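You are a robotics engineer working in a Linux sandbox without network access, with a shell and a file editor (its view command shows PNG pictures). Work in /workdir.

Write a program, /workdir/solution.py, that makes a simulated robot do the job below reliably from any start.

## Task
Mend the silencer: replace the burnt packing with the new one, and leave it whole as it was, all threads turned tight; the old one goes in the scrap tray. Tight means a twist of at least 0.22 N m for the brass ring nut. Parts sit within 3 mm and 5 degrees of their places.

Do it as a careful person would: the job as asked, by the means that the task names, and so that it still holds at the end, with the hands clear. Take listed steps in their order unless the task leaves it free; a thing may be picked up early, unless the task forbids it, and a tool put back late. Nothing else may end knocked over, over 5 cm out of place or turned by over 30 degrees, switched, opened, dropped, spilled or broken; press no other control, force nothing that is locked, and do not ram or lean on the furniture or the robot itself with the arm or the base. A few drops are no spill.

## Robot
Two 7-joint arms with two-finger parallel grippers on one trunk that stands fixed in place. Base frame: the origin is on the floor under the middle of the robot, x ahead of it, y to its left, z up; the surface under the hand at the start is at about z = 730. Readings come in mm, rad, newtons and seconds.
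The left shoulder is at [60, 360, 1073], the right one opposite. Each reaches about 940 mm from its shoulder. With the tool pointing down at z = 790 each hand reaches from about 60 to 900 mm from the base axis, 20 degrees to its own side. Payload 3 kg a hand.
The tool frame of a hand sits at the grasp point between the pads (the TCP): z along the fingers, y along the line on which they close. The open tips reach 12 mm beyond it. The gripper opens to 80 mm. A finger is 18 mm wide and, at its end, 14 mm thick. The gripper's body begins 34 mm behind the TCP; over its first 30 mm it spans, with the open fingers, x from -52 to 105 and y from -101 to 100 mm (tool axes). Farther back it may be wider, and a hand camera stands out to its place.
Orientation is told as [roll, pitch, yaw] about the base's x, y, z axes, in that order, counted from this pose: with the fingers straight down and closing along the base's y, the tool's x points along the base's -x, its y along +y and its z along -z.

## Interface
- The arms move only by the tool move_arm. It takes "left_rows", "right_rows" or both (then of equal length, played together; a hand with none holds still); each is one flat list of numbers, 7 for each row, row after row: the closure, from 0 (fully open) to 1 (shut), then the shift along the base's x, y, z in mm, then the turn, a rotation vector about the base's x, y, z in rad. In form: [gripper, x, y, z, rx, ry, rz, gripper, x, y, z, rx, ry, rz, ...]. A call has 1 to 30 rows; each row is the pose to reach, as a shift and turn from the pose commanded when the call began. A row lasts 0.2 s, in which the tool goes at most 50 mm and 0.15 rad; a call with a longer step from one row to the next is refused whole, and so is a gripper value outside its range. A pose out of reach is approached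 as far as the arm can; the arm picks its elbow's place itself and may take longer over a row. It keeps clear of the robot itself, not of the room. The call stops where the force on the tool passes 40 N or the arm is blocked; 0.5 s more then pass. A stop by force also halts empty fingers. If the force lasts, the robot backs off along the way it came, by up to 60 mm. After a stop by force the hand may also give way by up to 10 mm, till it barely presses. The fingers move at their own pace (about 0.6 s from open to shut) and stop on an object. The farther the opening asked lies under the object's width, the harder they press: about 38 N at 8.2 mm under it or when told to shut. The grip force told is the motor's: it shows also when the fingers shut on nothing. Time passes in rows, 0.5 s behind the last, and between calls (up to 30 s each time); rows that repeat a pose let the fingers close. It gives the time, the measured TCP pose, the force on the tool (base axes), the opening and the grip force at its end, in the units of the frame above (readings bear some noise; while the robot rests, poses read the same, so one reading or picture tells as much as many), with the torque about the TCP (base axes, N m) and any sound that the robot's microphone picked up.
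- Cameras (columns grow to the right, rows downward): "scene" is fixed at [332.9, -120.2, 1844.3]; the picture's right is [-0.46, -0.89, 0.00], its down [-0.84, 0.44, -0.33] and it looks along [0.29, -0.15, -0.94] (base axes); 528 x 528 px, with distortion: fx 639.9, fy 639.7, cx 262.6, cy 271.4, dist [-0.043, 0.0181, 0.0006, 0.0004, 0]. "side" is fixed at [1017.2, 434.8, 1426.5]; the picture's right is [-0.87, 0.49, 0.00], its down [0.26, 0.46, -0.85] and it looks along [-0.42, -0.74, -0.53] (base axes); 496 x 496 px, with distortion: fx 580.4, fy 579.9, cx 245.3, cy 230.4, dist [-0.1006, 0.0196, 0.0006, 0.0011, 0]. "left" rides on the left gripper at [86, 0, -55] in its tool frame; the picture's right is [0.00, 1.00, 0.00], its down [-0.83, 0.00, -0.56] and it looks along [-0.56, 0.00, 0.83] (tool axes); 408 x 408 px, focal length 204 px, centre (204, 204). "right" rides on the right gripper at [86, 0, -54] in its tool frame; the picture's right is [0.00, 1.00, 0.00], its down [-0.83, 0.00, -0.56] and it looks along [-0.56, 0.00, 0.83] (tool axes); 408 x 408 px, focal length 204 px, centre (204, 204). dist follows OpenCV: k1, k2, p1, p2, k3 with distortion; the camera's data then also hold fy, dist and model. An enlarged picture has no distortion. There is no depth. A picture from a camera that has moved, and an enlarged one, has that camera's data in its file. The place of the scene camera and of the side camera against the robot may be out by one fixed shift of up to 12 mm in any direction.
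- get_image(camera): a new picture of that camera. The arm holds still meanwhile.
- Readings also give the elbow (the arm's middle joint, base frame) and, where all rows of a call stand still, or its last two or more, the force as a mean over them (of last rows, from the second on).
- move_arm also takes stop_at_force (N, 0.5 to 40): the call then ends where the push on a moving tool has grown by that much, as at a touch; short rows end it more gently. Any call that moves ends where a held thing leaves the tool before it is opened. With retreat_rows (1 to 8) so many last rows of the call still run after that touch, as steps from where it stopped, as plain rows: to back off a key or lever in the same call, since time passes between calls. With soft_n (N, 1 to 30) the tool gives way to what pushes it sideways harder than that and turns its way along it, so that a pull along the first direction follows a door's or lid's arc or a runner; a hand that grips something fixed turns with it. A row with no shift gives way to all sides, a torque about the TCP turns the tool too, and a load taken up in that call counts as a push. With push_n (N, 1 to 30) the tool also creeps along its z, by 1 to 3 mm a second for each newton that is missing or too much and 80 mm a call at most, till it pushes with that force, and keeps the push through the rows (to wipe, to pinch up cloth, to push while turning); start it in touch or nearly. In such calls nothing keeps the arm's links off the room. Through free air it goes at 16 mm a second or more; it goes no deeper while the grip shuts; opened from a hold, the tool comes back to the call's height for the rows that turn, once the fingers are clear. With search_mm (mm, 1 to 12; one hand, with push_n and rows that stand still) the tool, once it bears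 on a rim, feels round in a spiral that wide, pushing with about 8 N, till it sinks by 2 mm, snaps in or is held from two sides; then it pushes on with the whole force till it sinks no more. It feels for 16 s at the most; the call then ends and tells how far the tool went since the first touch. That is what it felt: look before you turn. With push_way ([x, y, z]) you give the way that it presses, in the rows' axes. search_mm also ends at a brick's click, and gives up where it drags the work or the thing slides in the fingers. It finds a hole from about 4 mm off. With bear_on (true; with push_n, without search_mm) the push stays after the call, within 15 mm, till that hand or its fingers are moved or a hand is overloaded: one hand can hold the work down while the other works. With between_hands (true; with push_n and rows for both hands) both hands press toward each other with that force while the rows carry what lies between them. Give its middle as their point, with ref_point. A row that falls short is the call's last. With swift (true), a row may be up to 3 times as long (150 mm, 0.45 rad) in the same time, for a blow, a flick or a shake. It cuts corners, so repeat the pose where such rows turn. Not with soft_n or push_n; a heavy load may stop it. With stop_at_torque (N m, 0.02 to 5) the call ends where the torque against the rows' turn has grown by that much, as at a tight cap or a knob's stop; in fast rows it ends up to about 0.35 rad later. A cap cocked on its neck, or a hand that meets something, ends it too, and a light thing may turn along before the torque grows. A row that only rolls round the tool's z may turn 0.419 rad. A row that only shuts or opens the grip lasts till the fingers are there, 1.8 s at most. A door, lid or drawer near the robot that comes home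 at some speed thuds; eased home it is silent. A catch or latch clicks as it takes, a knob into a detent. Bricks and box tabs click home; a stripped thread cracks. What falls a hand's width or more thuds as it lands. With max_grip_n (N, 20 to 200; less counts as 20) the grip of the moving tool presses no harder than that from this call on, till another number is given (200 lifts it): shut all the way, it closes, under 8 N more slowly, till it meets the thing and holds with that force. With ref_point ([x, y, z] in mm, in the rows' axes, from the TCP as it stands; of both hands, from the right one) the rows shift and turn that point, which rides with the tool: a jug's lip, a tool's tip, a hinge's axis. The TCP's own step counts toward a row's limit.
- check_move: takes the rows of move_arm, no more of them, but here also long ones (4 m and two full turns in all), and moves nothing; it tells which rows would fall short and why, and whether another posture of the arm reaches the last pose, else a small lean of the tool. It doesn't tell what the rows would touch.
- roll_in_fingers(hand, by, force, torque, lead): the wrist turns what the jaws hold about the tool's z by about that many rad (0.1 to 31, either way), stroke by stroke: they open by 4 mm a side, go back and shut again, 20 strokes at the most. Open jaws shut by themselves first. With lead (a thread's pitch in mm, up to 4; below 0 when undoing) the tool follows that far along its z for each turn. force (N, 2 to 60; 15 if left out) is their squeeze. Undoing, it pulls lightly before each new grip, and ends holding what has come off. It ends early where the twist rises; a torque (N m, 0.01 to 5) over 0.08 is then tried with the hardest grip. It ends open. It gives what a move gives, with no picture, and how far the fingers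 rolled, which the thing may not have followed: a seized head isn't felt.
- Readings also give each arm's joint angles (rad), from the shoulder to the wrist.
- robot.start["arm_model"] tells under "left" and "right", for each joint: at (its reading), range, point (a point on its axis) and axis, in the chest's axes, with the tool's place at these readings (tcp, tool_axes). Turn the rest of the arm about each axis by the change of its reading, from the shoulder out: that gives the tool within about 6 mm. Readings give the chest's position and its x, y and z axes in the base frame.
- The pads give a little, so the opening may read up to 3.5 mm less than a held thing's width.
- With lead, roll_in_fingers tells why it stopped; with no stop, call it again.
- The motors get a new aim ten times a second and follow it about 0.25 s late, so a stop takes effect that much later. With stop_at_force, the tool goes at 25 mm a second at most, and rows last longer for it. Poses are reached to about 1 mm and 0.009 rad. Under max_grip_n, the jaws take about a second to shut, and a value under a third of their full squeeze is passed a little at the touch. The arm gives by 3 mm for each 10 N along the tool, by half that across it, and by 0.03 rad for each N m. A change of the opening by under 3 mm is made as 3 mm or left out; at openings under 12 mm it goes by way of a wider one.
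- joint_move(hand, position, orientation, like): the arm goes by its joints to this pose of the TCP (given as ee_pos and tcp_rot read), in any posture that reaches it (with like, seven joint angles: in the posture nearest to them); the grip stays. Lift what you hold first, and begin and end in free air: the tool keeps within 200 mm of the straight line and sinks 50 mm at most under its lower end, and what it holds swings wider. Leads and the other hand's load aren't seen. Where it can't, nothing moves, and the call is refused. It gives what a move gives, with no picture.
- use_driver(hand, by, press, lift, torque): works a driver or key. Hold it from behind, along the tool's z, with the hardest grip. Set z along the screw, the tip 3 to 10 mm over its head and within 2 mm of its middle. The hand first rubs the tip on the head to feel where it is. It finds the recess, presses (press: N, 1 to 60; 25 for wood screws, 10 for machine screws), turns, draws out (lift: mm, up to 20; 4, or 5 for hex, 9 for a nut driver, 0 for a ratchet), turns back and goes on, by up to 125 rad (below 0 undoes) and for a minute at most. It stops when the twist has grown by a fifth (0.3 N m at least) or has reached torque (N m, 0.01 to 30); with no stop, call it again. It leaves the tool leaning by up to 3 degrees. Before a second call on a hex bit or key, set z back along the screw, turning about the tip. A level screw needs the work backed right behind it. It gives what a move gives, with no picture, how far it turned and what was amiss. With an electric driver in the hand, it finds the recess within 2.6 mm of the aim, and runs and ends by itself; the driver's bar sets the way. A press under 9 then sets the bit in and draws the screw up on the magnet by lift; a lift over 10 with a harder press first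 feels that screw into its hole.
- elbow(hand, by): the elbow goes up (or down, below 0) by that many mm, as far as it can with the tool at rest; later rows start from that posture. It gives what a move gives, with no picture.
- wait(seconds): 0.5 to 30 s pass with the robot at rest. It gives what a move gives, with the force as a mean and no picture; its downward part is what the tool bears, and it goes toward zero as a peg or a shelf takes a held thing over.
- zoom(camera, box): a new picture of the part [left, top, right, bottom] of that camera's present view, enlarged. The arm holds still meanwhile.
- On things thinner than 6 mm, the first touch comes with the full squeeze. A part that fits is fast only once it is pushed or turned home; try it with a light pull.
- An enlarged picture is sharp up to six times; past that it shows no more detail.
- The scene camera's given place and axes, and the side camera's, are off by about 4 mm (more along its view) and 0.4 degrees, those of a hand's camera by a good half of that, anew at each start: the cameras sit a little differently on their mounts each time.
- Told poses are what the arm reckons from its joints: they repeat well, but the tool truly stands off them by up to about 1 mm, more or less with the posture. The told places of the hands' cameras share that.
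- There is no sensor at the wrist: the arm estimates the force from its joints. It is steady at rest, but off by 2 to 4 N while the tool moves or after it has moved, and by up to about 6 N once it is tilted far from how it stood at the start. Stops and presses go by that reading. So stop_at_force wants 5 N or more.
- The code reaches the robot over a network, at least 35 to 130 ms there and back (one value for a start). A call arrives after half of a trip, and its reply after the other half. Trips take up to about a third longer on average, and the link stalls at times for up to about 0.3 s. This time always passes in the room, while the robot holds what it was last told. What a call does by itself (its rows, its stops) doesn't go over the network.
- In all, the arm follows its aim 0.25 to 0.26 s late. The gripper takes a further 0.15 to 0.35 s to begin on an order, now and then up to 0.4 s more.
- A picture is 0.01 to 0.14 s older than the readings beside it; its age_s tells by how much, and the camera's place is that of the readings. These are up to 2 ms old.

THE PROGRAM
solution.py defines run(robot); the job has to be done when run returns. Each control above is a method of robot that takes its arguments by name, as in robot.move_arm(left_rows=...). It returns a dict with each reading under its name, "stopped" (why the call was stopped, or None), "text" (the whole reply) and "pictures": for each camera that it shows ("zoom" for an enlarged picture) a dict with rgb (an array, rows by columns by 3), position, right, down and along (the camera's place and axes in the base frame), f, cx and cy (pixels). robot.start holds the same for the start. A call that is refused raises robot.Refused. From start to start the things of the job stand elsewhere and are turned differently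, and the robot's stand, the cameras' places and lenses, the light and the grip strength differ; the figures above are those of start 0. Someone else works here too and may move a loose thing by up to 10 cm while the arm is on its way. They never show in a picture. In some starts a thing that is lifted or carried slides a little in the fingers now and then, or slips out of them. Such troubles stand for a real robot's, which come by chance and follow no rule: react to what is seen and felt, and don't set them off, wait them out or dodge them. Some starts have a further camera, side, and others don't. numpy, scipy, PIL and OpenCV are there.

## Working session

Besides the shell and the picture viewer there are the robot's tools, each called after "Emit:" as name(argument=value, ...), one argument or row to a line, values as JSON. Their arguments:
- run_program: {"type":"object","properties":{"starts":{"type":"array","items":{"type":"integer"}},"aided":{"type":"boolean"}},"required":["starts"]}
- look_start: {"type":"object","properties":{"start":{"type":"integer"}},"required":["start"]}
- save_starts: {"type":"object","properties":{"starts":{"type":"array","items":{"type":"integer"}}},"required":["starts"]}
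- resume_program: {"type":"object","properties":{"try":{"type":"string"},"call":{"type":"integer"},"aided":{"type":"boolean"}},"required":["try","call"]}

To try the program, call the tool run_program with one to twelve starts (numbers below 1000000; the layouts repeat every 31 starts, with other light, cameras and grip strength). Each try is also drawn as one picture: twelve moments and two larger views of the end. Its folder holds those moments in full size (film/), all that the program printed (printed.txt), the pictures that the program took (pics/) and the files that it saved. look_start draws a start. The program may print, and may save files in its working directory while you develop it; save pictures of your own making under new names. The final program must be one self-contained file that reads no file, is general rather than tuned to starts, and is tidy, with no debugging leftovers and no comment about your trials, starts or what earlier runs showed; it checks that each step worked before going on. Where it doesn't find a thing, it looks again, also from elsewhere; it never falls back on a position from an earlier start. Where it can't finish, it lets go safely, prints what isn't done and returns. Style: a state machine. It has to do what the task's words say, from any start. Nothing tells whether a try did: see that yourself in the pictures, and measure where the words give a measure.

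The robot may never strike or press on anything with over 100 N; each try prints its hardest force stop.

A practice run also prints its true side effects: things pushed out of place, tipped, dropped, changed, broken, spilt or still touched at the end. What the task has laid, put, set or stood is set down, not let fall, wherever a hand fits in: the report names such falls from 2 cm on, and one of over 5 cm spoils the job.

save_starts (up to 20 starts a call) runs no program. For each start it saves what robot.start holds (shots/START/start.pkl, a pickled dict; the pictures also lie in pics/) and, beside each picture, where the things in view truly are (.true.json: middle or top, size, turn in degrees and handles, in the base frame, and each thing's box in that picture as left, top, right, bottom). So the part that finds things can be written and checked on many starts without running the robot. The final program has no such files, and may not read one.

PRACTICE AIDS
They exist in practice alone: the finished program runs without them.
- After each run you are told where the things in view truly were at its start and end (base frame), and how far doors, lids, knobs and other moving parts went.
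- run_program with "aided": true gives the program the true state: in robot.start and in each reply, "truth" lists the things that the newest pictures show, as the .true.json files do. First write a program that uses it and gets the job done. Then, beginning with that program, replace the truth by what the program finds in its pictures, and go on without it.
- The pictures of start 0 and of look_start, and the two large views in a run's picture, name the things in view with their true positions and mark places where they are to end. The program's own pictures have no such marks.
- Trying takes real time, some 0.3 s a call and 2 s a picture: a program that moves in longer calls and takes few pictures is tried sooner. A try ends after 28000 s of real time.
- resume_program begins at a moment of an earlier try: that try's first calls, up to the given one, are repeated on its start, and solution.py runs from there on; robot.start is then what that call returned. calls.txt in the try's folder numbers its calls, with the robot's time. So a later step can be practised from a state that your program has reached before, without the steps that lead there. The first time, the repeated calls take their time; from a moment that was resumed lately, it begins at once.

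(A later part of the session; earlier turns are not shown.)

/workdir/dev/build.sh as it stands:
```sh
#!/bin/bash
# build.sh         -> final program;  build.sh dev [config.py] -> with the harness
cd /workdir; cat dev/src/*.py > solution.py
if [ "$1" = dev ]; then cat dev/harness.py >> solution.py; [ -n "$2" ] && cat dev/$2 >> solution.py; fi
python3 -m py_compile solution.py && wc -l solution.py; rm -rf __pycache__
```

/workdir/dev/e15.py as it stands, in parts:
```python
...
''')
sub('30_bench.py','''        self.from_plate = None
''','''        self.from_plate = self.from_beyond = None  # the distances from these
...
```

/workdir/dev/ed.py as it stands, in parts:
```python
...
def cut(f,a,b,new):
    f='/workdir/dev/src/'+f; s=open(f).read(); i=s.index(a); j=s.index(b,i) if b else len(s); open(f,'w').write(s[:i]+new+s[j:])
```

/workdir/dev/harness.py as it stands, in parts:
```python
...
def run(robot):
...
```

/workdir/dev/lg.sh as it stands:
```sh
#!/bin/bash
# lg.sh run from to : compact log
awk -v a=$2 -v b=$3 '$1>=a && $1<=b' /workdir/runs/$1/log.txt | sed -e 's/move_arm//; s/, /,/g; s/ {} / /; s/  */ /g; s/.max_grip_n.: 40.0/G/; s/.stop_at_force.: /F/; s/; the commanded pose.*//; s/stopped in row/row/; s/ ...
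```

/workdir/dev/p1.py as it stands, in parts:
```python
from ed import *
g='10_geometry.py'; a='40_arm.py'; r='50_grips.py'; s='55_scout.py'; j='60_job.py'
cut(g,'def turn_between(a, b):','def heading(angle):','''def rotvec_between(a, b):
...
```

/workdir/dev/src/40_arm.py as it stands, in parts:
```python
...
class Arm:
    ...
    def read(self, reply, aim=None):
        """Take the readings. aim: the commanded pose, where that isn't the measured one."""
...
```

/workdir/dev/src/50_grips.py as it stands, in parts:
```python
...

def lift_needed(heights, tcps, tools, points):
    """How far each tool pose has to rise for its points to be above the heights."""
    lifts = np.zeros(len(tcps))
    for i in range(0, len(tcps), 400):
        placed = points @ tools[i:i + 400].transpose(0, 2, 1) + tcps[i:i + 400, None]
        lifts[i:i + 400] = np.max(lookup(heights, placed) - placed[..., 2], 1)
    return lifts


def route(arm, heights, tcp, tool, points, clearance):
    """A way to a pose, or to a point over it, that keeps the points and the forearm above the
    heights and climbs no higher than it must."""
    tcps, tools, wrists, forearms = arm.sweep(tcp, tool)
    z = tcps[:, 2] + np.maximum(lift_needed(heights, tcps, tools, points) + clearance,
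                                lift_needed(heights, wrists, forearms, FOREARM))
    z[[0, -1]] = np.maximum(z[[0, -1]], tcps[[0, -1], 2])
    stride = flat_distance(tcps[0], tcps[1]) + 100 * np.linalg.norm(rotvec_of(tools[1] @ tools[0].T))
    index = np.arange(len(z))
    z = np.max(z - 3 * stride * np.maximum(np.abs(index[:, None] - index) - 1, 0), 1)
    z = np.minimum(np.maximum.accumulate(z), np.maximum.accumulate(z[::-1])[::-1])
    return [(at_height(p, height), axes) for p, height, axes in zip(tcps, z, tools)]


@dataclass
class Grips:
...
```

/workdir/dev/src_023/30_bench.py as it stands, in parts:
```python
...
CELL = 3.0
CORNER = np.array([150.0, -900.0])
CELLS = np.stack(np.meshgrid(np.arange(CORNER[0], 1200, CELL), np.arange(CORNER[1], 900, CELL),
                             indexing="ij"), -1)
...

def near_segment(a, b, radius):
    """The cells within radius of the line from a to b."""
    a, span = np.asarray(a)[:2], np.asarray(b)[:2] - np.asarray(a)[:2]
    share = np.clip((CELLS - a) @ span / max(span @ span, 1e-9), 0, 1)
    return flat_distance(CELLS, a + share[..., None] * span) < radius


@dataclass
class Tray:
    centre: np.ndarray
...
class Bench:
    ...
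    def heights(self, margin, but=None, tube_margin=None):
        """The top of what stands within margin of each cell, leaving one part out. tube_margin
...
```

```bash
cd /workdir/dev; cat > p2.py <<'EOF'
from ed import *
cut('50_grips.py','def lift_needed','def route','''def lift_needed(heights, tcps, tools, points):
    """How far each tool pose has to rise for its points to be above the heights."""
    points = np.vstack([points.T, np.ones(len(points))]).astype(np.float32)
    frames = np.dstack([tools, tcps - (*CORNER, 0)]) / np.array([[CELL], [CELL], [1]])
    lifts = np.zeros(len(tcps))
    for i in range(0, len(tcps), 100):
        row, column, z = frames[i:i + 100].astype(np.float32).transpose(1, 0, 2).copy() @ points
        below = cv2.remap(heights, column, row, cv2.INTER_NEAREST, borderMode=cv2.BORDER_REPLICATE)
        lifts[i:i + 100] = np.max(below - z, 1)
    return lifts


''')
cut('30_bench.py','def near_segment','@dataclass','''def near_segment(a, b, radius):
    """The cells within radius of the line from a to b."""
    x, y = CELLS[:, :1, 0] - a[0], CELLS[:1, :, 1] - a[1]
    dx, dy = b[0] - a[0], b[1] - a[1]
    share = np.clip((x * dx + y * dy) / max(dx * dx + dy * dy, 1e-9), 0, 1)
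    return (x - share * dx) ** 2 + (y - share * dy) ** 2 < radius ** 2


''')
EOF
python3 p2.py;  python3 -c "
import cProfile,pstats,sys
sys.argv=['t18.py','25','0']
cProfile.run(open('t18.py').read(),'/tmp/prof')
pstats.Stats('/tmp/prof').sort_stats('cumtime').print_stats(16)
" 2>&1 | cut -c1-200
```

```text
start 25 [ 760. -255.  730.] [ 850. -122.  786.] [ 624. -153.  730.]
   ring nut c  0 z924 tilt0.00  dir 0.0 el-324 q567 [0.  1.1 0. ] -> c 18 z743 tilt0.00  dir 0.0 el-364 q567 [ 0.1  0.6 -0. ] bench up+1 aside 8 2.4s
   end cap  c  2 z910 tilt0.00  dir 0.0 el-324 q567 [0.  1.1 0. ] -> c 22 z751 tilt0.00  dir 0.0 el-337 q567 [ 0.   0.5 -0. ] bench up+1 aside 2 2.4s
   sleeve   c  4 z893 tilt0.00  dir 0.0 el-326 q567 [0.  1.3 0. ] -> c 26 z856 tilt0.00  dir 0.0 el-391 q567 [ 0.1  0.9 -0.1] bench up+1 aside 14 2.7s
   burnt pa c  7 z875 tilt0.95^ dir 1.2 el-369 q567 [1.1 1.  1.2] -> c  4 z834 tilt0.95^ dir 1.4 el-345 q567 [1.4 0.8 0.8] tray up+1 aside 22 2.4s
   new pack c  7 z835 tilt0.70  dir 0.0 el-190 q567 [0.5 0.2 0. ] -> c 18 z892 tilt0.70  dir-0.6 el-143 q567 [0.4 0.6 0.7] tube up+1 aside 162 1.1s
   sleeve   c  1 z852 tilt0.00  dir 0.0 el-391 q567 [ 0.1  0.9 -0.1] -> c  8 z893 tilt0.00  dir 0.0 el-326 q567 [-0.   1.3  0. ] tube up+1 aside 0 1.2s
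   end cap  c  2 z743 tilt0.00  dir 0.0 el-337 q567 [ 0.   0.5 -0. ] -> c 10 z910 tilt0.00  dir 0.0 el-324 q567 [-0.   1.1  0. ] tube up+1 aside 0 1.1s
   ring nut c  2 z743 tilt0.00  dir 0.0 el-364 q567 [ 0.1  0.6 -0. ] -> c  2 z930 tilt0.00  dir 0.0 el-324 q567 [-0.   1.1  0. ] tube up+1 aside 0 1.0s
start 0 [ 760. -255.  730.] [ 776. -177.  786.] [ 603. -135.  730.]
   ring nut c  0 z924 tilt0.00  dir 0.0 el-324 q567 [ 0.   1.1 -0. ] -> c 18 z743 tilt0.00  dir 0.0 el-364 q567 [ 0.1  0.6 -0. ] bench up+1 aside 8 2.2s
   end cap  c  2 z910 tilt0.00  dir 0.0 el-324 q567 [ 0.   1.1 -0. ] -> c 22 z751 tilt0.00  dir 0.0 el-338 q567 [ 0.   0.5 -0. ] bench up+1 aside 2 1.9s
   sleeve   c  4 z893 tilt0.00  dir 0.0 el-327 q567 [ 0.   1.3 -0. ] -> c 35 z856 tilt0.00  dir 0.0 el-398 q567 [ 0.1  0.9 -0.1] bench up+1 aside 15 2.5s
   burnt pa c  7 z875 tilt0.95^ dir 1.2 el-369 q567 [1.1 1.  1.2] -> c  4 z834 tilt0.95^ dir 1.7 el-345 q567 [1.1 1.  0.8] tray up+1 aside 22 2.1s
   new pack c  7 z834 tilt0.00  dir 0.0 el-295 q567 [-0.   1.  -0.5] -> c 16 z893 tilt0.00  dir 0.0 el-319 q567 [ 0.   1.3 -0. ] tube up+1 aside 7 0.9s
   sleeve   c  2 z852 tilt0.00  dir 0.0 el-389 q567 [ 0.2  0.9 -0.1] -> c  8 z893 tilt0.00  dir 0.0 el-319 q567 [ 0.   1.3 -0. ] tube up+1 aside 7 1.3s
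   end cap  c  3 z743 tilt0.00  dir 0.0 el-327 q567 [ 0.1  0.5 -0.1] -> c 10 z910 tilt0.00  dir 0.0 el-316 q567 [ 0.1  1.1 -0. ] tube up+1 aside 8 0.9s
   ring nut c  2 z743 tilt0.00  dir 0.0 el-353 q567 [ 0.1  0.6 -0.1] -> c  2 z930 tilt0.00  dir 0.0 el-316 q567 [ 0.   1.1 -0. ] tube up+1 aside 8 1.1s
Thu Dec 24 17:06:44 2026    /tmp/prof

         3297300 function calls (3280749 primitive calls) in 31.572 seconds

   Ordered by: cumulative time
   List reduced from 2433 to 16 due to restriction <16>

   ncalls  tottime  percall  cumtime  percall filename:lineno(function)
    408/1    0.012    0.000   31.577   31.577 {built-in method builtins.exec}
       16    0.005    0.000   27.289    1.706 <string>:27(move)
       32    0.005    0.000   23.415    0.732 solution:1598(plan)
       48    0.232    0.005   17.496    0.365 solution:1215(__init__)
      504    0.117    0.000   13.499    0.027 solution:1232(<genexpr>)
      447    7.134    0.016   13.455    0.030 solution:1133(lift_needed)
      143    0.356    0.002    8.369    0.059 solution:895(rehearse)
      111    0.049    0.000    7.681    0.069 solution:1247(rehearsed)
     6671    0.850    0.000    7.278    0.001 solution:842(follow)
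       16    0.017    0.001    6.779    0.424 solution:1264(ways_to_take)
    15290    4.808    0.000    4.808    0.000 {remap}
      160    0.680    0.004    3.957    0.025 solution:708(heights)
     6735    2.312    0.000    3.949    0.001 solution:831(place)
        2    0.002    0.001    3.285    1.643 <string>:6(setup)
      978    2.046    0.002    2.269    0.002 solution:514(near_segment)
    39617    1.646    0.000    1.646    0.000 {method 'reduce' of 'numpy.ufunc' objects}
```

```bash
cd /workdir/dev; ./build.sh dev; (python3 t18.py $(seq 0 15) > /tmp/a1.txt 2>&1 &) ; python3 t18.py $(seq 16 30) > /tmp/a2.txt 2>&1; sleep 20; cat /tmp/a1.txt /tmp/a2.txt | grep -c "^start"; cat /tmp/a1.txt /tmp/a2.txt | grep -v "tilt0.00.*tilt0.00" | cut -c1-170
```

```text
1969 solution.py
31
start 0 [ 760. -255.  730.] [ 776. -177.  786.] [ 603. -135.  730.]
   burnt pa c  7 z875 tilt0.95^ dir 1.2 el-369 q567 [1.1 1.  1.2] -> c  4 z834 tilt0.95^ dir 1.7 el-345 q567 [1.1 1.  0.8] tray up+1 aside 22 2.2s
start 1 [ 760. -305.  730.] [ 814. -415.  786.] [ 618. -183.  730.]
   burnt pa c  7 z875 tilt0.95^ dir-1.2 el-293 q567 [-1.   1.2 -1.2] -> c  3 z834 tilt0.95^ dir-1.3 el-243 q567 [-1.   1.3 -0.7] tray up+1 aside 6 2.0s
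start 2 [788. 286. 730.] [755. 174. 786.] [609. 246. 730.]
   end cap  c  6 z914 tilt0.70  dir 0.4 el 250 q567 [-0.3  0.2  0.9] -> c121 z755 tilt0.70  dir 0.4 el 178 q567 [-0.2  0.5  1.2] bench up+1 aside 50 3.4s
   sleeve   NO TAKE 4.1s
start 3 [ 760. -255.  730.] [ 722. -114.  786.] [ 621. -237.  730.]
   burnt pa c  8 z875 tilt0.95^ dir-0.9 el-296 q567 [-1.1  1.  -1.2] -> c  3 z834 tilt0.95^ dir-1.1 el-270 q567 [-1.2  1.  -0.7] tray up+1 aside 2 1.4s
   new pack c  4 z830 tilt0.95^ dir-1.0 el-220 q567 [-1.1  1.1 -0.9] -> c  5 z875 tilt0.95^ dir-1.2 el-280 q567 [-1.   1.2 -1.2] tube up+1 aside 2 0.7s
start 4 [753. 322. 730.] [659. 411. 786.] [573. 297. 730.]
   sleeve   c  3 z894 tilt0.20  dir-0.3 el 357 q567 [ 0.   1.  -0.3] -> c 26 z857 tilt0.20  dir-0.2 el 303 q567 [-0.1  0.8  0. ] bench up+1 aside 6 3.1s
   burnt pa c  7 z875 tilt0.95^ dir 1.5 el 278 q567 [-0.9  1.5 -1.1] -> c  3 z834 tilt0.95^ dir 2.2 el 268 q567 [-0.4  1.6 -0.5] tray up+1 aside 14 1.8s
   sleeve   c  1 z852 tilt0.20  dir-0.2 el 289 q567 [ 0.   0.7 -0. ] -> c  8 z895 tilt0.20  dir-0.1 el 340 q567 [ 0.1  0.9 -0. ] tube up+1 aside 9 1.2s
start 5 [ 760. -305.  730.] [ 805. -169.  786.] [ 633. -279.  730.]
   burnt pa c  6 z875 tilt0.95^ dir 1.1 el-382 q567 [1.1 1.  1.2] -> c  4 z834 tilt0.95^ dir 1.2 el-380 q567 [1.4 0.8 0.7] tray up+1 aside 13 1.6s
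   new pack c  5 z835 tilt0.20  dir 0.3 el-272 q567 [ 0.1  0.7 -0.1] -> c 16 z894 tilt0.20  dir 0.1 el-326 q567 [ 0.1  0.9 -0.1] tube up+1 aside 17 0.8s
start 6 [ 760. -305.  730.] [ 788. -134.  786.] [ 642. -186.  730.]
   burnt pa c  6 z875 tilt0.95^ dir 1.1 el-382 q567 [1.1 1.  1.2] -> c  4 z834 tilt0.95^ dir 1.3 el-357 q567 [1.4 0.8 0.8] tray up+1 aside 22 1.9s
   new pack c  5 z835 tilt0.20  dir 0.3 el-263 q567 [ 0.1  0.7 -0.1] -> c 16 z894 tilt0.20  dir 0.1 el-327 q567 [ 0.1  0.9 -0.1] tube up+1 aside 17 1.1s
start 7 [ 760. -255.  730.] [ 857. -289.  786.] [ 636. -135.  730.]
   burnt pa c  8 z875 tilt0.95^ dir-1.2 el-277 q567 [-1.   1.2 -1.2] -> c  3 z834 tilt0.95^ dir-1.2 el-221 q567 [-1.   1.3 -0.8] tray up+1 aside 5 2.1s
   new pack c 17 z842 tilt0.20  dir 0.1 el-348 q567 [-0.1  0.8  0.1] -> c  9 z894 tilt0.20  dir 0.1 el-347 q567 [-0.1  0.9  0.1] tube up+1 aside 15 0.7s
start 8 [753. 322. 730.] [676. 468. 786.] [600. 282. 730.]
   end cap  c  1 z912 tilt0.20  dir-0.1 el 348 q567 [-0.   0.7  0. ] -> c 32 z753 tilt0.20  dir-0.4 el 263 q567 [-0.1  0.6  0.1] bench up+1 aside 10 2.5s
   burnt pa c  6 z875 tilt0.95^ dir 1.5 el 281 q567 [-0.9  1.5 -1.1] -> c  3 z834 tilt0.95^ dir 2.0 el 262 q567 [-0.6  1.5 -0.6] tray up+1 aside 7 1.8s
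   new pack c  6 z830 tilt0.95^ dir 1.0 el 343 q567 [-1.7  0.6 -0.7] -> c  5 z875 tilt0.95^ dir 0.5 el 338 q567 [-1.5  0.4 -1.3] tube up+1 aside 12 1.1s
   sleeve   c  5 z852 tilt0.20  dir-0.3 el 301 q567 [-0.1  0.7  0. ] -> c  8 z895 tilt0.20  dir-0.1 el 350 q567 [-0.   0.9  0. ] tube up+1 aside 0 1.3s
   end cap  c  2 z745 tilt0.20  dir-0.4 el 263 q567 [-0.1  0.6  0.1] -> c  9 z912 tilt0.20  dir-0.1 el 349 q567 [-0.   0.7  0. ] tube up+1 aside 1 0.9s
start 9 [824. 251. 730.] [880. 170. 786.] [663. 207. 730.]
   ring nut c  1 z926 tilt0.20  dir-0.1 el 323 q567 [-0.   0.9 -0. ] -> c 19 z745 tilt0.20  dir-0.4 el 264 q567 [-0.1  0.5  0. ] bench up+1 aside 7 2.2s
   end cap  c  1 z912 tilt0.20  dir-0.1 el 322 q567 [-0.   0.9 -0. ] -> c 23 z753 tilt0.20  dir 0.5 el 325 q567 [0.1 0.4 0.5] bench up+1 aside 31 1.8s
   sleeve   c  6 z892 tilt0.70  dir-0.1 el 333 q567 [-0.   0.3  0. ] -> c 56 z855 tilt0.70  dir-0.4 el 248 q567 [-0.1  0.1  0.1] bench up+1 aside 4 3.4s
   burnt pa c  8 z875 tilt0.95^ dir 0.9 el 257 q567 [-0.9  0.9 -1.4] -> c  4 z834 tilt0.95^ dir 1.1 el 219 q567 [-1.   0.9 -0.9] tray up+1 aside 42 2.0s
   new pack c 42 z835 tilt0.70^ dir 0.8 el 255 q567 [-0.8  1.  -1.6] -> c 18 z892 tilt0.70^ dir 0.9 el 295 q567 [-0.8  1.  -1.6] tube up+1 aside 2 0.8s
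   sleeve   c  6 z854 tilt0.50  dir-0.4 el 249 q567 [-0.1  0.4  0.1] -> c  5 z894 tilt0.50  dir-0.1 el 330 q567 [-0.   0.6  0. ] tube up+1 aside 1 1.1s
   end cap  c  3 z745 tilt0.20  dir 0.5 el 326 q567 [0.1 0.4 0.5] -> c 10 z912 tilt0.20  dir-0.1 el 324 q567 [-0.   0.9  0. ] tube up+1 aside 1 0.9s
   ring nut c 11 z746 tilt0.35  dir 0.9 el 186 q567 [-0.1  0.7  1.5] -> c  4 z933 tilt0.35  dir-0.1 el 330 q567 [-0.   0.7  0. ] tube up+1 aside 4 1.2s
start 10 [ 760. -305.  730.] [ 832. -103.  786.] [ 633. -195.  730.]
   burnt pa c  8 z875 tilt0.95^ dir-1.2 el-293 q567 [-1.   1.2 -1.2] -> c  3 z834 tilt0.95^ dir-1.3 el-245 q567 [-1.   1.3 -0.7] tray up+1 aside 4 1.9s
   new pack c 13 z830 tilt0.95^ dir-0.5 el-247 q567 [-1.4  0.7 -1.2] -> c  5 z875 tilt0.95^ dir-1.2 el-295 q567 [-1.   1.2 -1.2] tube up+1 aside 2 0.9s
start 11 [ 760. -305.  730.] [ 830. -159.  786.] [ 678. -189.  730.]
   burnt pa c  7 z875 tilt0.95^ dir 1.1 el-382 q567 [1.1 1.  1.2] -> c  5 z834 tilt0.95^ dir 0.8 el-336 q567 [2.  0.4 0.6] tray up+1 aside 26 2.1s
   new pack c  6 z836 tilt0.35  dir-0.0 el-233 q567 [0.3 0.6 0.1] -> c 16 z894 tilt0.35  dir-0.2 el-295 q567 [0.1 0.7 0.2] tube up+1 aside 43 1.1s
   sleeve   c  2 z852 tilt0.20  dir-0.5 el-395 q567 [0.1 0.7 0.2] -> c  7 z894 tilt0.20  dir 0.1 el-345 q567 [-0.  1. -0.] tube up+1 aside 0 1.3s
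start 12 [ 760. -305.  730.] [ 778. -153.  786.] [ 624. -207.  730.]
   burnt pa c  6 z875 tilt0.95^ dir 1.1 el-382 q567 [1.1 1.  1.2] -> c  3 z834 tilt0.95^ dir 1.6 el-369 q567 [1.1 1.  0.8] tray up+1 aside 18 1.6s
   new pack c  4 z835 tilt0.20  dir 0.3 el-275 q567 [ 0.1  0.7 -0. ] -> c 16 z894 tilt0.20  dir 0.1 el-331 q567 [ 0.1  0.9 -0. ] tube up+1 aside 13 0.9s
start 13 [ 760. -305.  730.] [ 762. -181.  786.] [ 621. -249.  730.]
   burnt pa c  7 z875 tilt0.95^ dir-1.2 el-293 q567 [-1.   1.2 -1.2] -> c  3 z834 tilt0.95^ dir-1.4 el-263 q567 [-1.   1.2 -0.7] tray up+1 aside 0 1.9s
   new pack c  4 z830 tilt0.95^ dir-1.1 el-240 q567 [-1.1  1.1 -1. ] -> c  5 z875 tilt0.95^ dir-1.2 el-294 q567 [-1.   1.2 -1.2] tube up+1 aside 3 0.9s
start 14 [ 760. -305.  730.] [ 828. -189.  786.] [ 642. -201.  730.]
   burnt pa c  6 z875 tilt0.95^ dir 1.1 el-382 q567 [1.1 1.  1.2] -> c  4 z834 tilt0.95^ dir 1.3 el-361 q567 [1.4 0.8 0.8] tray up+1 aside 20 1.7s
   new pack c  6 z836 tilt0.35  dir-0.3 el-243 q567 [0.1 0.6 0.5] -> c 16 z894 tilt0.35  dir-0.2 el-312 q567 [0.  0.7 0.2] tube up+1 aside 29 0.7s
start 15 [ 760. -305.  730.] [ 827. -215.  786.] [ 615. -225.  730.]
   burnt pa c  7 z875 tilt0.95^ dir 1.1 el-380 q567 [1.2 1.  1.2] -> c  3 z834 tilt0.95^ dir 1.5 el-371 q567 [1.2 1.  0.7] tray up+1 aside 13 1.6s
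   new pack c  7 z842 tilt0.20  dir 0.2 el-293 q567 [ 0.1  0.8 -0.1] -> c  9 z894 tilt0.20  dir 0.1 el-330 q567 [ 0.1  0.9 -0. ] tube up+1 aside 13 0.8s
start 16 [ 760. -255.  730.] [ 890. -168.  786.] [ 648. -153.  730.]
   burnt pa c  8 z875 tilt0.95^ dir-1.2 el-273 q567 [-1.   1.2 -1.2] -> c  3 z834 tilt0.95^ dir-1.2 el-220 q567 [-1.   1.3 -0.8] tray up+1 aside 3 2.6s
   new pack c 31 z836 tilt0.50  dir-0.3 el-276 q567 [-0.4  0.6  0.8] -> c 19 z894 tilt0.50  dir 0.1 el-357 q567 [-0.2  0.5  0.1] tube up+1 aside 19 1.1s
   sleeve   c  4 z852 tilt0.20  dir-0.7 el-398 q567 [-0.2  0.6  0.7] -> c  8 z894 tilt0.20  dir 0.1 el-353 q567 [-0.1  1.   0.1] tube up+1 aside 20 1.3s
start 17 [ 760. -255.  730.] [ 683. -263.  786.] [ 669. -138.  730.]
   burnt pa c  8 z875 tilt0.95^ dir-1.2 el-275 q567 [-1.   1.2 -1.2] -> c  4 z834 tilt0.95^ dir-1.2 el-215 q567 [-1.   1.3 -0.8] tray up+1 aside 0 2.2s
start 18 [ 760. -255.  730.] [798. -58. 786.] [ 624. -216.  730.]
   burnt pa c  8 z875 tilt0.95^ dir-1.2 el-278 q567 [-1.   1.2 -1.2] -> c  3 z834 tilt0.95^ dir-1.3 el-250 q567 [-1.   1.2 -0.7] tray up+1 aside 0 1.9s
   new pack c  6 z830 tilt0.95^ dir-0.1 el-247 q567 [-1.7  0.4 -1.1] -> c  6 z875 tilt0.95^ dir-0.4 el-326 q567 [-1.5  0.4 -1.3] tube up+1 aside 7 1.0s
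start 19 [753. 322. 730.] [667. 426. 786.] [564. 306. 730.]
   sleeve   c  3 z894 tilt0.20  dir-0.3 el 358 q567 [ 0.   1.  -0.3] -> c 29 z857 tilt0.20  dir-0.2 el 300 q567 [-0.1  0.8  0. ] bench up+1 aside 8 2.6s
   burnt pa c  7 z875 tilt0.95^ dir 1.5 el 279 q567 [-0.9  1.5 -1.1] -> c  3 z834 tilt0.95^ dir 2.2 el 273 q567 [-0.4  1.6 -0.4] tray up+1 aside 13 1.2s
   sleeve   c  1 z852 tilt0.20  dir-0.2 el 287 q567 [ 0.   0.8 -0. ] -> c  8 z895 tilt0.20  dir-0.1 el 341 q567 [ 0.   0.9 -0. ] tube up+1 aside 8 1.0s
   end cap  c  5 z745 tilt0.20^ dir 1.9 el 298 q567 [-0.3  0.7 -0.8] -> c 11 z912 tilt0.20^ dir 2.3 el 333 q567 [-0.1  1.3 -0.7] tube up+1 aside 4 1.0s
start 20 [ 760. -305.  730.] [ 809. -102.  786.] [ 618. -255.  730.]
   burnt pa c  6 z875 tilt0.95^ dir 1.1 el-382 q567 [1.1 1.  1.2] -> c  3 z834 tilt0.95^ dir 1.5 el-382 q567 [1.2 1.  0.7] tray up+1 aside 13 1.9s
   new pack c  9 z830 tilt0.95^ dir 0.6 el-277 q567 [1.9 0.1 0.9] -> c  7 z875 tilt0.95^ dir 0.6 el-359 q567 [1.5 0.4 1.3] tube up+1 aside 11 0.9s
   sleeve   c  5 z852 tilt0.20  dir-0.5 el-398 q567 [0.1 0.7 0.2] -> c  7 z894 tilt0.20  dir 0.1 el-345 q567 [ 0.  1. -0.] tube up+1 aside 0 1.1s
start 21 [ 760. -255.  730.] [800. -80. 786.] [ 615. -177.  730.]
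   burnt pa c  7 z875 tilt0.95^ dir 1.2 el-369 q567 [1.1 1.  1.2] -> c  3 z834 tilt0.95^ dir 1.6 el-358 q567 [1.1 1.  0.8] tray up+1 aside 19 2.1s
   new pack c  8 z830 tilt0.95^ dir 0.6 el-270 q567 [2.  0.1 0.9] -> c  7 z875 tilt0.95^ dir 0.7 el-348 q567 [1.4 0.4 1.3] tube up+1 aside 13 1.2s
start 22 [ 760. -305.  730.] [ 850. -244.  786.] [ 615. -174.  730.]
   burnt pa c  6 z875 tilt0.95^ dir 1.1 el-382 q567 [1.1 1.  1.2] -> c  3 z834 tilt0.95^ dir 1.6 el-359 q567 [1.1 1.  0.8] tray up+1 aside 21 2.0s
   new pack c 16 z842 tilt0.20  dir 0.1 el-306 q567 [ 0.1  0.8 -0. ] -> c  9 z894 tilt0.20  dir 0.1 el-333 q567 [ 0.1  0.9 -0. ] tube up+1 aside 11 0.7s
start 23 [ 760. -305.  730.] [ 824. -204.  786.] [ 639. -195.  730.]
   burnt pa c  6 z875 tilt0.95^ dir 1.1 el-382 q567 [1.1 1.  1.2] -> c  4 z834 tilt0.95^ dir 1.3 el-359 q567 [1.4 0.8 0.8] tray up+1 aside 21 2.3s
   new pack c  7 z842 tilt0.20  dir 0.2 el-287 q567 [ 0.1  0.8 -0.1] -> c  9 z894 tilt0.20  dir 0.1 el-328 q567 [ 0.1  0.9 -0.1] tube up+1 aside 15 1.1s
start 24 [ 760. -305.  730.] [ 795. -191.  786.] [ 651. -186.  730.]
   burnt pa c  7 z875 tilt0.95^ dir-1.2 el-294 q567 [-1.   1.2 -1.2] -> c  3 z834 tilt0.95^ dir-1.3 el-240 q567 [-1.   1.3 -0.8] tray up+1 aside 4 1.9s
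start 25 [ 760. -255.  730.] [ 850. -122.  786.] [ 624. -153.  730.]
   burnt pa c  7 z875 tilt0.95^ dir 1.2 el-369 q567 [1.1 1.  1.2] -> c  4 z834 tilt0.95^ dir 1.4 el-345 q567 [1.4 0.8 0.8] tray up+1 aside 22 2.3s
   new pack c  7 z835 tilt0.70  dir 0.0 el-190 q567 [0.5 0.2 0. ] -> c 18 z892 tilt0.70  dir-0.6 el-143 q567 [0.4 0.6 0.7] tube up+1 aside 162 0.9s
start 26 [753. 322. 730.] [642. 472. 786.] [630. 258. 730.]
   end cap  c  2 z913 tilt0.50  dir-0.1 el 350 q567 [-0.   0.2  0. ] -> c 33 z754 tilt0.50  dir 0.5 el 200 q567 [-0.   0.4  1. ] bench up+1 aside 68 7.7s
   burnt pa c  7 z875 tilt0.95^ dir 1.0 el 308 q567 [-1.1  0.9 -1.2] -> c  4 z834 tilt0.95^ dir 0.9 el 281 q567 [-1.4  0.8 -0.7] tray up+1 aside 12 1.8s
   new pack c  3 z830 tilt0.95^ dir 1.2 el 332 q567 [-1.4  0.8 -0.8] -> c  5 z875 tilt0.95^ dir 0.7 el 323 q567 [-1.3  0.7 -1.3] tube up+1 aside 12 0.9s
   end cap  c  9 z748 tilt0.50  dir 0.5 el 214 q567 [-0.2  0.4  1.1] -> c 10 z913 tilt0.50  dir 0.2 el 329 q567 [-0.2  0.3  0.5] tube up+1 aside 18 0.9s
start 27 [ 760. -305.  730.] [ 850. -319.  786.] [ 633. -183.  730.]
   burnt pa c  6 z875 tilt0.95^ dir 1.1 el-382 q567 [1.1 1.  1.2] -> c  3 z834 tilt0.95^ dir 1.6 el-362 q567 [1.1 1.  0.8] tray up+1 aside 20 2.1s
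   new pack c 19 z842 tilt0.20  dir-0.7 el-307 q567 [0.1 0.9 0.8] -> c 10 z894 tilt0.20  dir 0.1 el-337 q567 [ 0.   0.9 -0. ] tube up+1 aside 8 0.9s
start 28 [ 760. -305.  730.] [ 788. -124.  786.] [ 624. -264.  730.]
   burnt pa c  6 z875 tilt0.95^ dir 1.1 el-380 q567 [1.2 1.  1.2] -> c  3 z834 tilt0.95^ dir 1.5 el-383 q567 [1.2 1.  0.7] tray up+1 aside 11 1.1s
   new pack c  8 z830 tilt0.95^ dir 0.6 el-286 q567 [2.1 0.1 0.8] -> c  7 z875 tilt0.95^ dir 0.6 el-360 q567 [1.5 0.4 1.3] tube up+1 aside 12 0.8s
   sleeve   c  6 z852 tilt0.20  dir-0.8 el-394 q567 [0.  0.7 0.5] -> c  7 z894 tilt0.20  dir 0.1 el-347 q567 [-0.  1.  0.] tube up+1 aside 2 0.8s
start 29 [788. 286. 730.] [709. 377. 786.] [615. 267. 730.]
   sleeve   c  2 z895 tilt0.50  dir-0.1 el 341 q567 [ 0.   0.5 -0. ] -> c 42 z858 tilt0.50  dir-0.8 el 335 q567 [ 0.1  0.5 -0.7] bench up+1 aside 39 3.1s
   burnt pa NO TAKE 5.3s
start 30 [ 760. -255.  730.] [851. -91. 786.] [ 651. -132.  730.]
   burnt pa c  7 z875 tilt0.95^ dir 1.2 el-368 q567 [1.1 1.  1.2] -> c  4 z834 tilt0.95^ dir 1.2 el-331 q567 [1.7 0.6 0.8] tray up+1 aside 27 2.1s
   new pack c 12 z835 tilt0.70  dir 0.1 el-176 q567 [0.6 0.2 0. ] -> c 18 z892 tilt0.70  dir-0.6 el-136 q567 [0.5 0.6 0.6] tube up+1 aside 168 0.8s
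```

Emit:
run_program(
  starts=[118,9],
  aided=true,
)

```text
start 118: the program ran to its end; ended at 747 s after 262 calls; force stops 0; side effects: none; picture: runs/025_start118/film.png
truly, at the start (base frame, mm): new packing middle [850.0, -122.0, 786.0], turned -41.0 degrees; silencer sleeve middle [760.0, -255.0, 832.0], turned -90.0 degrees; blue end cap middle [760.0, -255.0, 900.0], turned -90.0 degrees; brass ring nut middle [760.0, -255.0, 918.0], turned -90.0 degrees; scrap tray top [624.0, -153.0, 734.0], turned -87.0 degrees
truly, at the end (base frame, mm): new packing middle [760.0, -255.0, 831.0], turned -47.0 degrees; silencer sleeve middle [760.0, -255.0, 832.0], turned -90.0 degrees; blue end cap middle [760.0, -255.0, 900.0], turned -90.0 degrees; brass ring nut middle [760.0, -255.0, 918.0], turned -60.0 degrees; burnt packing middle [621.0, -154.0, 790.0], turned -63.0 degrees; scrap tray top [624.0, -153.0, 734.0], turned -87.0 degrees
128 straighten ['right hand out of reach, approached as far as the arm can: row 1']
The silencer is mended, its nut is tight, and the burnt packing is in the tray.
t 746.5 calls 262 cpu 42 setbacks 0

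start 9: the program ran to its end; ended at 650 s after 211 calls; force stops 0; side effects: none; picture: runs/025_start9/film.png
truly, at the start (base frame, mm): new packing middle [880.0, 170.0, 786.0], turned 67.0 degrees; silencer sleeve middle [824.0, 251.0, 832.0], turned -45.0 degrees; blue end cap middle [824.0, 251.0, 900.0], turned -45.0 degrees; brass ring nut middle [824.0, 251.0, 918.0], turned -45.0 degrees; scrap tray top [664.0, 208.0, 734.0], turned -62.0 degrees; large white bulb middle [422.0, 398.0, 757.0], turned -45.0 degrees; round orange lens middle [428.0, 569.0, 754.0], turned -45.0 degrees; small orange bulb middle [456.0, 364.0, 754.0], turned -45.0 degrees; round orange lens middle [357.0, 499.0, 754.0], turned -45.0 degrees; wide red lens middle [598.0, 385.0, 757.0], turned -45.0 degrees
truly, at the end (base frame, mm): new packing middle [824.0, 251.0, 831.0], turned 69.0 degrees; silencer sleeve middle [824.0, 251.0, 832.0], turned -45.0 degrees; blue end cap middle [824.0, 251.0, 900.0], turned 15.0 degrees; brass ring nut middle [824.0, 251.0, 918.0], turned 46.0 degrees; burnt packing middle [660.0, 204.0, 790.0], turned -37.0 degrees; scrap tray top [664.0, 208.0, 734.0], turned -62.0 degrees
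48 SLID brass ring nut [0.0, 0.0, 8.0] [0.0, -0.0, 12.0] at [719. 374. 789.] tilt 1 carry
The silencer is mended, its nut is tight, and the burnt packing is in the tray.
t 650.2 calls 211 cpu 36 setbacks 0
```

```bash
cd /workdir/dev; ./lg.sh 025_start118 95 165 220
```

```text
95 314s 26 {F7.0} [760.0,-253.2,875.8] [0.005,0.955,-1.937] F [-1.1,-1.7,1.1] w 72.5 q7 0.963 el [323.0,-389.0,1264.0] 
96 316s 1 {G} [760.1,-253.2,876.0] [0.005,0.955,-1.937] F [-0.9,-1.5,0.9] w 49.8 q7 0.963 el [323.0,-389.0,1264.0] 
96 316s == lift burnt packing tray
97 322s 30 {F25.0} [760.0,-252.9,1023.0] [0.007,0.955,-1.936] F [-0.5,-0.6,0.2] w 49.8 q7 1.211 el [268.0,-380.0,1324.0] 
98 324s 7 {F25.0} [759.6,-253.5,1046.8] [0.005,0.955,-1.937] F [-1.1,0.0,-1.1] w 49.8 q7 1.253 el [260.0,-379.0,1331.0] 
99 324s fit burnt packing sup 0.94 n 192 [758.8,-253.5,1002.3] lean 0.5 ERR [-0.2,1.5,0.3] 0 tint 0.75
99 324s fit burnt packing sup 0.94 n 192 [758.5,-253.4,1002.3] lean 0.2 ERR [-0.5,1.6,0.3] 0 tint 0.76
99 324s == carry burnt packing tray
101 329s 16 [621.7,-152.2,898.7] [0.002,0.958,-1.473] F [-1.2,-0.9,-0.1] w 49.8 q7 0.819 el [276.0,-364.0,1318.0] 
101 329s == align burnt packing tray
102 329s fit burnt packing sup 0.86 n 186 [621.3,-152.6,854.3] lean 0.3 ERR [-0.7,1.4,0.3] 0 tint 0.86
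102 329s fit burnt packing sup 0.87 n 189 [621.6,-152.6,854.3] lean 0.2 ERR [-0.4,1.4,0.3] 0 tint 0.84
104 331s 3 [620.8,-152.1,898.8] [0.002,0.958,-1.473] F [-1.3,-1.6,-1.3] w 49.8 q7 0.817 el [276.0,-364.0,1318.0] 
104 331s == set_down burnt packing tray
105 338s 29 {F7.0} [621.4,-152.0,834.6] [0.002,0.958,-1.473] F [-0.2,-3.6,1.4] w 49.8 q7 0.724 el [308.0,-366.0,1285.0] row 28: TOUCH
105 338s == release burnt packing tray
106 339s 1 {G} [621.3,-152.0,834.6] [0.002,0.958,-1.473] F [-0.3,-3.6,1.3] w 71.8 q7 0.724 el [308.0,-365.0,1285.0] 
107 341s 8 [621.4,-152.1,884.4] [0.002,0.958,-1.473] F [-0.7,-3.6,0.4] w 71.8 q7 0.796 el [284.0,-364.0,1311.0] 
108 341s fit burnt packing sup 0.86 n 229 [621.0,-152.5,790.2] lean 0.1 ERR [-0.0,1.5,0.2] 0 tint 0.76
108 341s fit burnt packing sup 0.86 n 229 [621.1,-152.5,790.1] lean 0.0 ERR [0.1,1.5,0.1] 0 tint 0.76
108 341s == straighten burnt packing tray
108 341s == decide burnt packing tray
108 341s == reach new packing tube
110 343s 1 {G} [621.4,-152.1,884.3] [0.002,0.958,-1.473] F [-0.8,-3.7,0.4] w 71.8 q7 0.796 el [284.0,-364.0,1311.0] 
111 348s 19 [849.4,-119.6,898.2] [0.0,-0.494,0.036] F [-0.5,0.6,1.1] w 71.8 q7 0.356 el [336.0,-249.0,1208.0] 
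112 349s 5 {F7.0} [850.0,-120.0,887.8] [0.002,-0.494,0.036] F [-0.7,0.5,2.2] w 71.8 q7 0.358 el [339.0,-249.0,1202.0] 
113 349s fit new packing sup 0.95 n 327 [849.7,-120.3,786.2] lean 0.5 ERR [-0.3,1.7,0.2] 0 tint 0.89
113 349s fit new packing sup 0.91 n 327 [849.9,-120.4,786.1] lean 0.0 ERR [-0.1,1.6,0.1] 0 tint 0.88
113 349s == grasp new packing tube
114 351s 3 [850.0,-120.0,887.8] [0.002,-0.494,0.036] F [-0.6,0.5,2.2] w 71.8 q7 0.358 el [339.0,-249.0,1202.0] 
115 356s 23 {F7.0} [849.9,-119.7,836.1] [0.002,-0.494,0.036] F [0.3,0.0,1.5] w 71.8 q7 0.372 el [349.0,-245.0,1172.0] 
116 358s 1 {G} [849.9,-119.7,836.1] [0.002,-0.494,0.036] F [0.1,0.0,1.6] w 49.8 q7 0.37 el [349.0,-245.0,1172.0] 
116 358s == lift new packing tube
117 361s 14 {F25.0} [850.0,-120.0,891.7] [0.002,-0.494,0.036] F [0.6,-0.5,0.7] w 49.8 q7 0.358 el [338.0,-249.0,1204.0] 
118 361s fit new packing sup 0.85 n 218 [849.6,-119.1,842.6] lean 0.4 ERR [-0.4,1.9,1.6] 0 tint 0.71
118 361s fit new packing sup 0.84 n 225 [849.3,-119.1,842.6] lean 0.1 ERR [-0.7,1.9,1.6] 0 tint 0.71
118 361s == carry new packing tube
120 364s 6 [780.4,-118.3,890.9] [0.002,-0.494,-0.197] F [-1.2,-0.3,0.8] w 49.8 q7 0.714 el [292.0,-217.0,1253.0] 
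120 364s == align new packing bench
121 364s fit new packing sup 0.91 n 223 [780.4,-117.2,841.8] lean 0.5 ERR [0.4,1.8,0.8] 0 tint 0.78
121 364s fit new packing sup 0.84 n 223 [780.1,-117.2,842.0] lean 0.1 ERR [0.1,1.8,1.0] 0 tint 0.78
122 365s 3 [779.5,-118.2,890.9] [0.002,-0.494,-0.197] F [-0.6,0.3,0.8] w 49.8 q7 0.716 el [292.0,-217.0,1253.0] 
122 365s == set_down new packing bench
123 371s 26 {F7.0} [779.9,-118.4,836.3] [0.003,-0.494,-0.197] F [-2.6,0.1,2.6] w 49.8 q7 0.735 el [308.0,-208.0,1223.0] row 25: TOUCH
123 371s == release new packing bench
124 372s 1 {G} [779.9,-118.4,836.3] [0.003,-0.494,-0.197] F [-2.5,0.1,2.5] w 72.8 q7 0.735 el [308.0,-208.0,1223.0] 
125 374s 8 [779.6,-118.4,885.6] [0.003,-0.494,-0.197] F [-0.6,-0.8,0.4] w 72.8 q7 0.716 el [293.0,-216.0,1250.0] 
126 374s fit new packing sup 0.94 n 327 [779.6,-117.1,786.5] lean 0.5 ERR [-0.4,1.9,0.5] 0 tint 0.87
126 374s fit new packing sup 0.89 n 325 [779.7,-117.3,786.4] lean 0.0 ERR [-0.3,1.7,0.4] 0 tint 0.87
126 374s == straighten new packing bench
127 377s 8 [760.1,-121.9,1000.8] [0.003,0.007,0.18] F [-0.7,-0.5,0.4] w 72.8 q7 0.124 el [308.0,-269.0,1265.0] 
128 378s elbow 0 {'hand': 'right','by': 150} [760.2,-121.9,1000.6] [0.002,0.007,0.18] F [-0.7,-0.5,0.4] w 72.8 q7 0.124 el [308.0,-268.0,1265.0] ['right hand out of reach,approached as far as the arm can: row 1']
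128 378s !! straighten ['right hand out of reach,approached as far as the arm can: row 1']
128 378s == decide new packing bench
128 378s == reach new packing tube
130 380s 1 {G} [760.2,-121.9,1000.6] [0.002,0.007,0.18] F [-0.7,-0.4,0.4] w 72.8 q7 0.124 el [308.0,-268.0,1265.0] 
131 381s 5 [780.0,-117.2,904.9] [0.002,-0.197,0.061] F [-0.3,-0.3,0.0] w 72.8 q7 0.265 el [315.0,-256.0,1249.0] 
132 383s 6 {F7.0} [779.9,-117.0,887.2] [0.002,-0.197,0.061] F [-0.8,-0.7,1.6] w 72.8 q7 0.265 el [319.0,-255.0,1242.0] 
133 383s fit new packing sup 0.96 n 339 [779.6,-117.3,786.5] lean 0.4 ERR [-0.4,1.7,0.5] 0 tint 0.99
133 383s fit new packing sup 0.91 n 339 [779.6,-117.4,786.4] lean 0.0 ERR [-0.4,1.6,0.4] 0 tint 0.98
133 383s == grasp new packing tube
134 384s 3 [779.9,-117.0,887.3] [0.002,-0.197,0.061] F [-0.8,-0.7,1.5] w 72.8 q7 0.265 el [319.0,-255.0,1242.0] 
135 390s 23 {F7.0} [779.8,-116.7,835.0] [0.002,-0.197,0.061] F [-0.1,0.5,1.6] w 72.8 q7 0.269 el [332.0,-250.0,1216.0] 
136 391s 1 {G} [779.8,-116.7,835.1] [0.002,-0.197,0.061] F [0.0,0.4,1.6] w 49.2 q7 0.269 el [332.0,-250.0,1216.0] 
136 391s == lift new packing tube
137 395s 13 {F25.0} [779.5,-116.7,890.3] [0.002,-0.197,0.061] F [-0.5,-0.5,0.5] w 49.2 q7 0.269 el [318.0,-255.0,1243.0] 
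138 395s fit new packing sup 0.89 n 276 [779.4,-116.3,842.0] lean 0.5 ERR [-0.6,1.7,0.0] 1 tint 0.77
138 395s fit new packing sup 0.78 n 271 [779.4,-116.3,841.9] lean 0.1 ERR [-0.6,1.7,-0.1] 1 tint 0.77
138 395s == carry new packing tube
140 396s 3 [780.3,-118.1,890.1] [0.012,-0.192,0.058] F [-0.1,0.1,0.3] w 49.2 q7 0.257 el [319.0,-257.0,1243.0] 
140 396s == align new packing bench
141 396s fit new packing sup 0.88 n 277 [779.6,-116.9,841.8] lean 0.2 ERR [-0.4,2.1,0.8] 0 tint 0.73
141 396s fit new packing sup 0.88 n 277 [779.6,-116.9,841.8] lean 0.1 ERR [-0.4,2.1,0.8] 0 tint 0.73
142 398s 3 [780.9,-119.3,890.0] [0.012,-0.192,0.058] F [-0.8,-0.8,-0.3] w 49.2 q7 0.255 el [320.0,-258.0,1242.0] 
142 398s == set_down new packing bench
143 404s 26 {F7.0} [781.6,-118.8,834.8] [0.012,-0.192,0.058] F [-0.1,-1.1,3.3] w 49.2 q7 0.257 el [334.0,-253.0,1215.0] row 25: TOUCH
143 404s == release new packing bench
144 405s 1 {G} [781.6,-118.8,834.8] [0.012,-0.192,0.058] F [-0.1,-1.0,3.1] w 72.2 q7 0.257 el [334.0,-253.0,1215.0] 
145 407s 8 [781.3,-119.0,884.8] [0.012,-0.192,0.058] F [-0.6,0.0,1.2] w 72.2 q7 0.258 el [321.0,-258.0,1240.0] 
146 407s fit new packing sup 0.96 n 339 [780.9,-117.7,786.5] lean 0.4 ERR [-0.1,2.3,0.5] 0 tint 0.96
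146 407s fit new packing sup 0.92 n 339 [780.9,-117.9,786.4] lean 0.0 ERR [-0.1,2.1,0.4] 0 tint 0.96
146 407s == straighten new packing bench
146 407s == decide new packing bench
146 407s == reach new packing tube
148 409s 1 {G} [781.3,-119.0,884.8] [0.012,-0.192,0.058] F [-0.6,0.1,1.2] w 72.2 q7 0.258 el [321.0,-258.0,1240.0] 
149 410s 3 [782.0,-117.4,918.0] [0.003,-0.201,0.063] F [0.6,-1.7,-0.8] w 72.2 q7 0.265 el [313.0,-259.0,1253.0] 
150 412s 9 {F7.0} [781.7,-117.9,887.6] [0.003,-0.201,0.063] F [0.3,-0.8,2.9] w 72.2 q7 0.267 el [320.0,-256.0,1241.0] 
151 412s fit new packing sup 0.96 n 339 [781.0,-117.6,786.6] lean 0.4 ERR [-0.0,2.4,0.6] 0 tint 0.98
151 412s fit new packing sup 0.91 n 339 [781.0,-117.8,786.5] lean 0.0 ERR [0.0,2.2,0.5] 0 tint 0.97
151 412s == grasp new packing tube
152 414s 3 [781.7,-117.9,887.6] [0.003,-0.201,0.063] F [0.2,-0.8,2.9] w 72.2 q7 0.267 el [320.0,-256.0,1241.0] 
153 419s 23 {F7.0} [782.0,-118.2,834.8] [0.003,-0.201,0.063] F [-1.0,-0.6,2.6] w 72.2 q7 0.269 el [334.0,-252.0,1215.0] 
154 421s 1 {G} [781.4,-117.5,834.9] [0.003,-0.201,0.061] F [-1.4,-1.8,1.7] w 49.2 q7 0.271 el [333.0,-252.0,1215.0] 
154 421s == lift new packing tube
155 424s 13 {F25.0} [782.0,-117.8,889.9] [0.003,-0.201,0.061] F [-0.3,-1.0,1.6] w 49.2 q7 0.269 el [320.0,-257.0,1242.0] 
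156 424s fit new packing sup 0.90 n 291 [780.5,-116.5,841.6] lean 0.2 ERR [-0.5,1.5,0.6] 0 tint 0.75
156 424s fit new packing sup 0.90 n 291 [780.5,-116.5,841.6] lean 0.2 ERR [-0.5,1.5,0.6] 0 tint 0.75
156 424s == carry new packing tube
158 426s 3 [781.7,-118.5,889.6] [0.003,-0.201,0.061] F [-0.7,-0.6,2.8] w 49.2 q7 0.267 el [320.0,-257.0,1242.0] 
158 426s == align new packing bench
159 426s fit new packing sup 0.90 n 278 [780.6,-117.6,841.2] lean 0.1 ERR [-0.4,1.4,0.2] 0 tint 0.71
159 426s fit new packing sup 0.89 n 276 [780.6,-117.6,841.2] lean 0.2 ERR [-0.4,1.4,0.2] 0 tint 0.71
160 428s 3 [781.7,-118.5,889.5] [0.003,-0.201,0.061] F [-0.7,-0.7,2.8] w 49.2 q7 0.267 el [320.0,-257.0,1242.0] 
160 428s == set_down new packing bench
161 434s 26 {F7.0} [782.0,-119.1,834.8] [0.005,-0.201,0.061] F [-1.1,-1.8,6.1] w 49.2 q7 0.267 el [334.0,-253.0,1215.0] 
161 434s == release new packing bench
162 436s 1 {G} [781.9,-119.1,834.9] [0.003,-0.201,0.061] F [-0.3,-1.6,1.2] w 72.2 q7 0.269 el [334.0,-253.0,1215.0] 
163 438s 8 [781.9,-118.7,881.9] [0.003,-0.201,0.061] F [-1.8,-1.6,1.5] w 72.2 q7 0.269 el [322.0,-257.0,1238.0] 
164 438s fit new packing sup 0.97 n 337 [780.6,-118.0,786.6] lean 0.4 ERR [-0.4,2.0,0.6] 0 tint 0.98
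164 438s fit new packing sup 0.93 n 335 [780.6,-118.2,786.5] lean 0.0 ERR [-0.4,1.8,0.5] 0 tint 0.98
164 438s == straighten new packing bench
164 438s == decide new packing bench
164 438s == reach new packing tube
```

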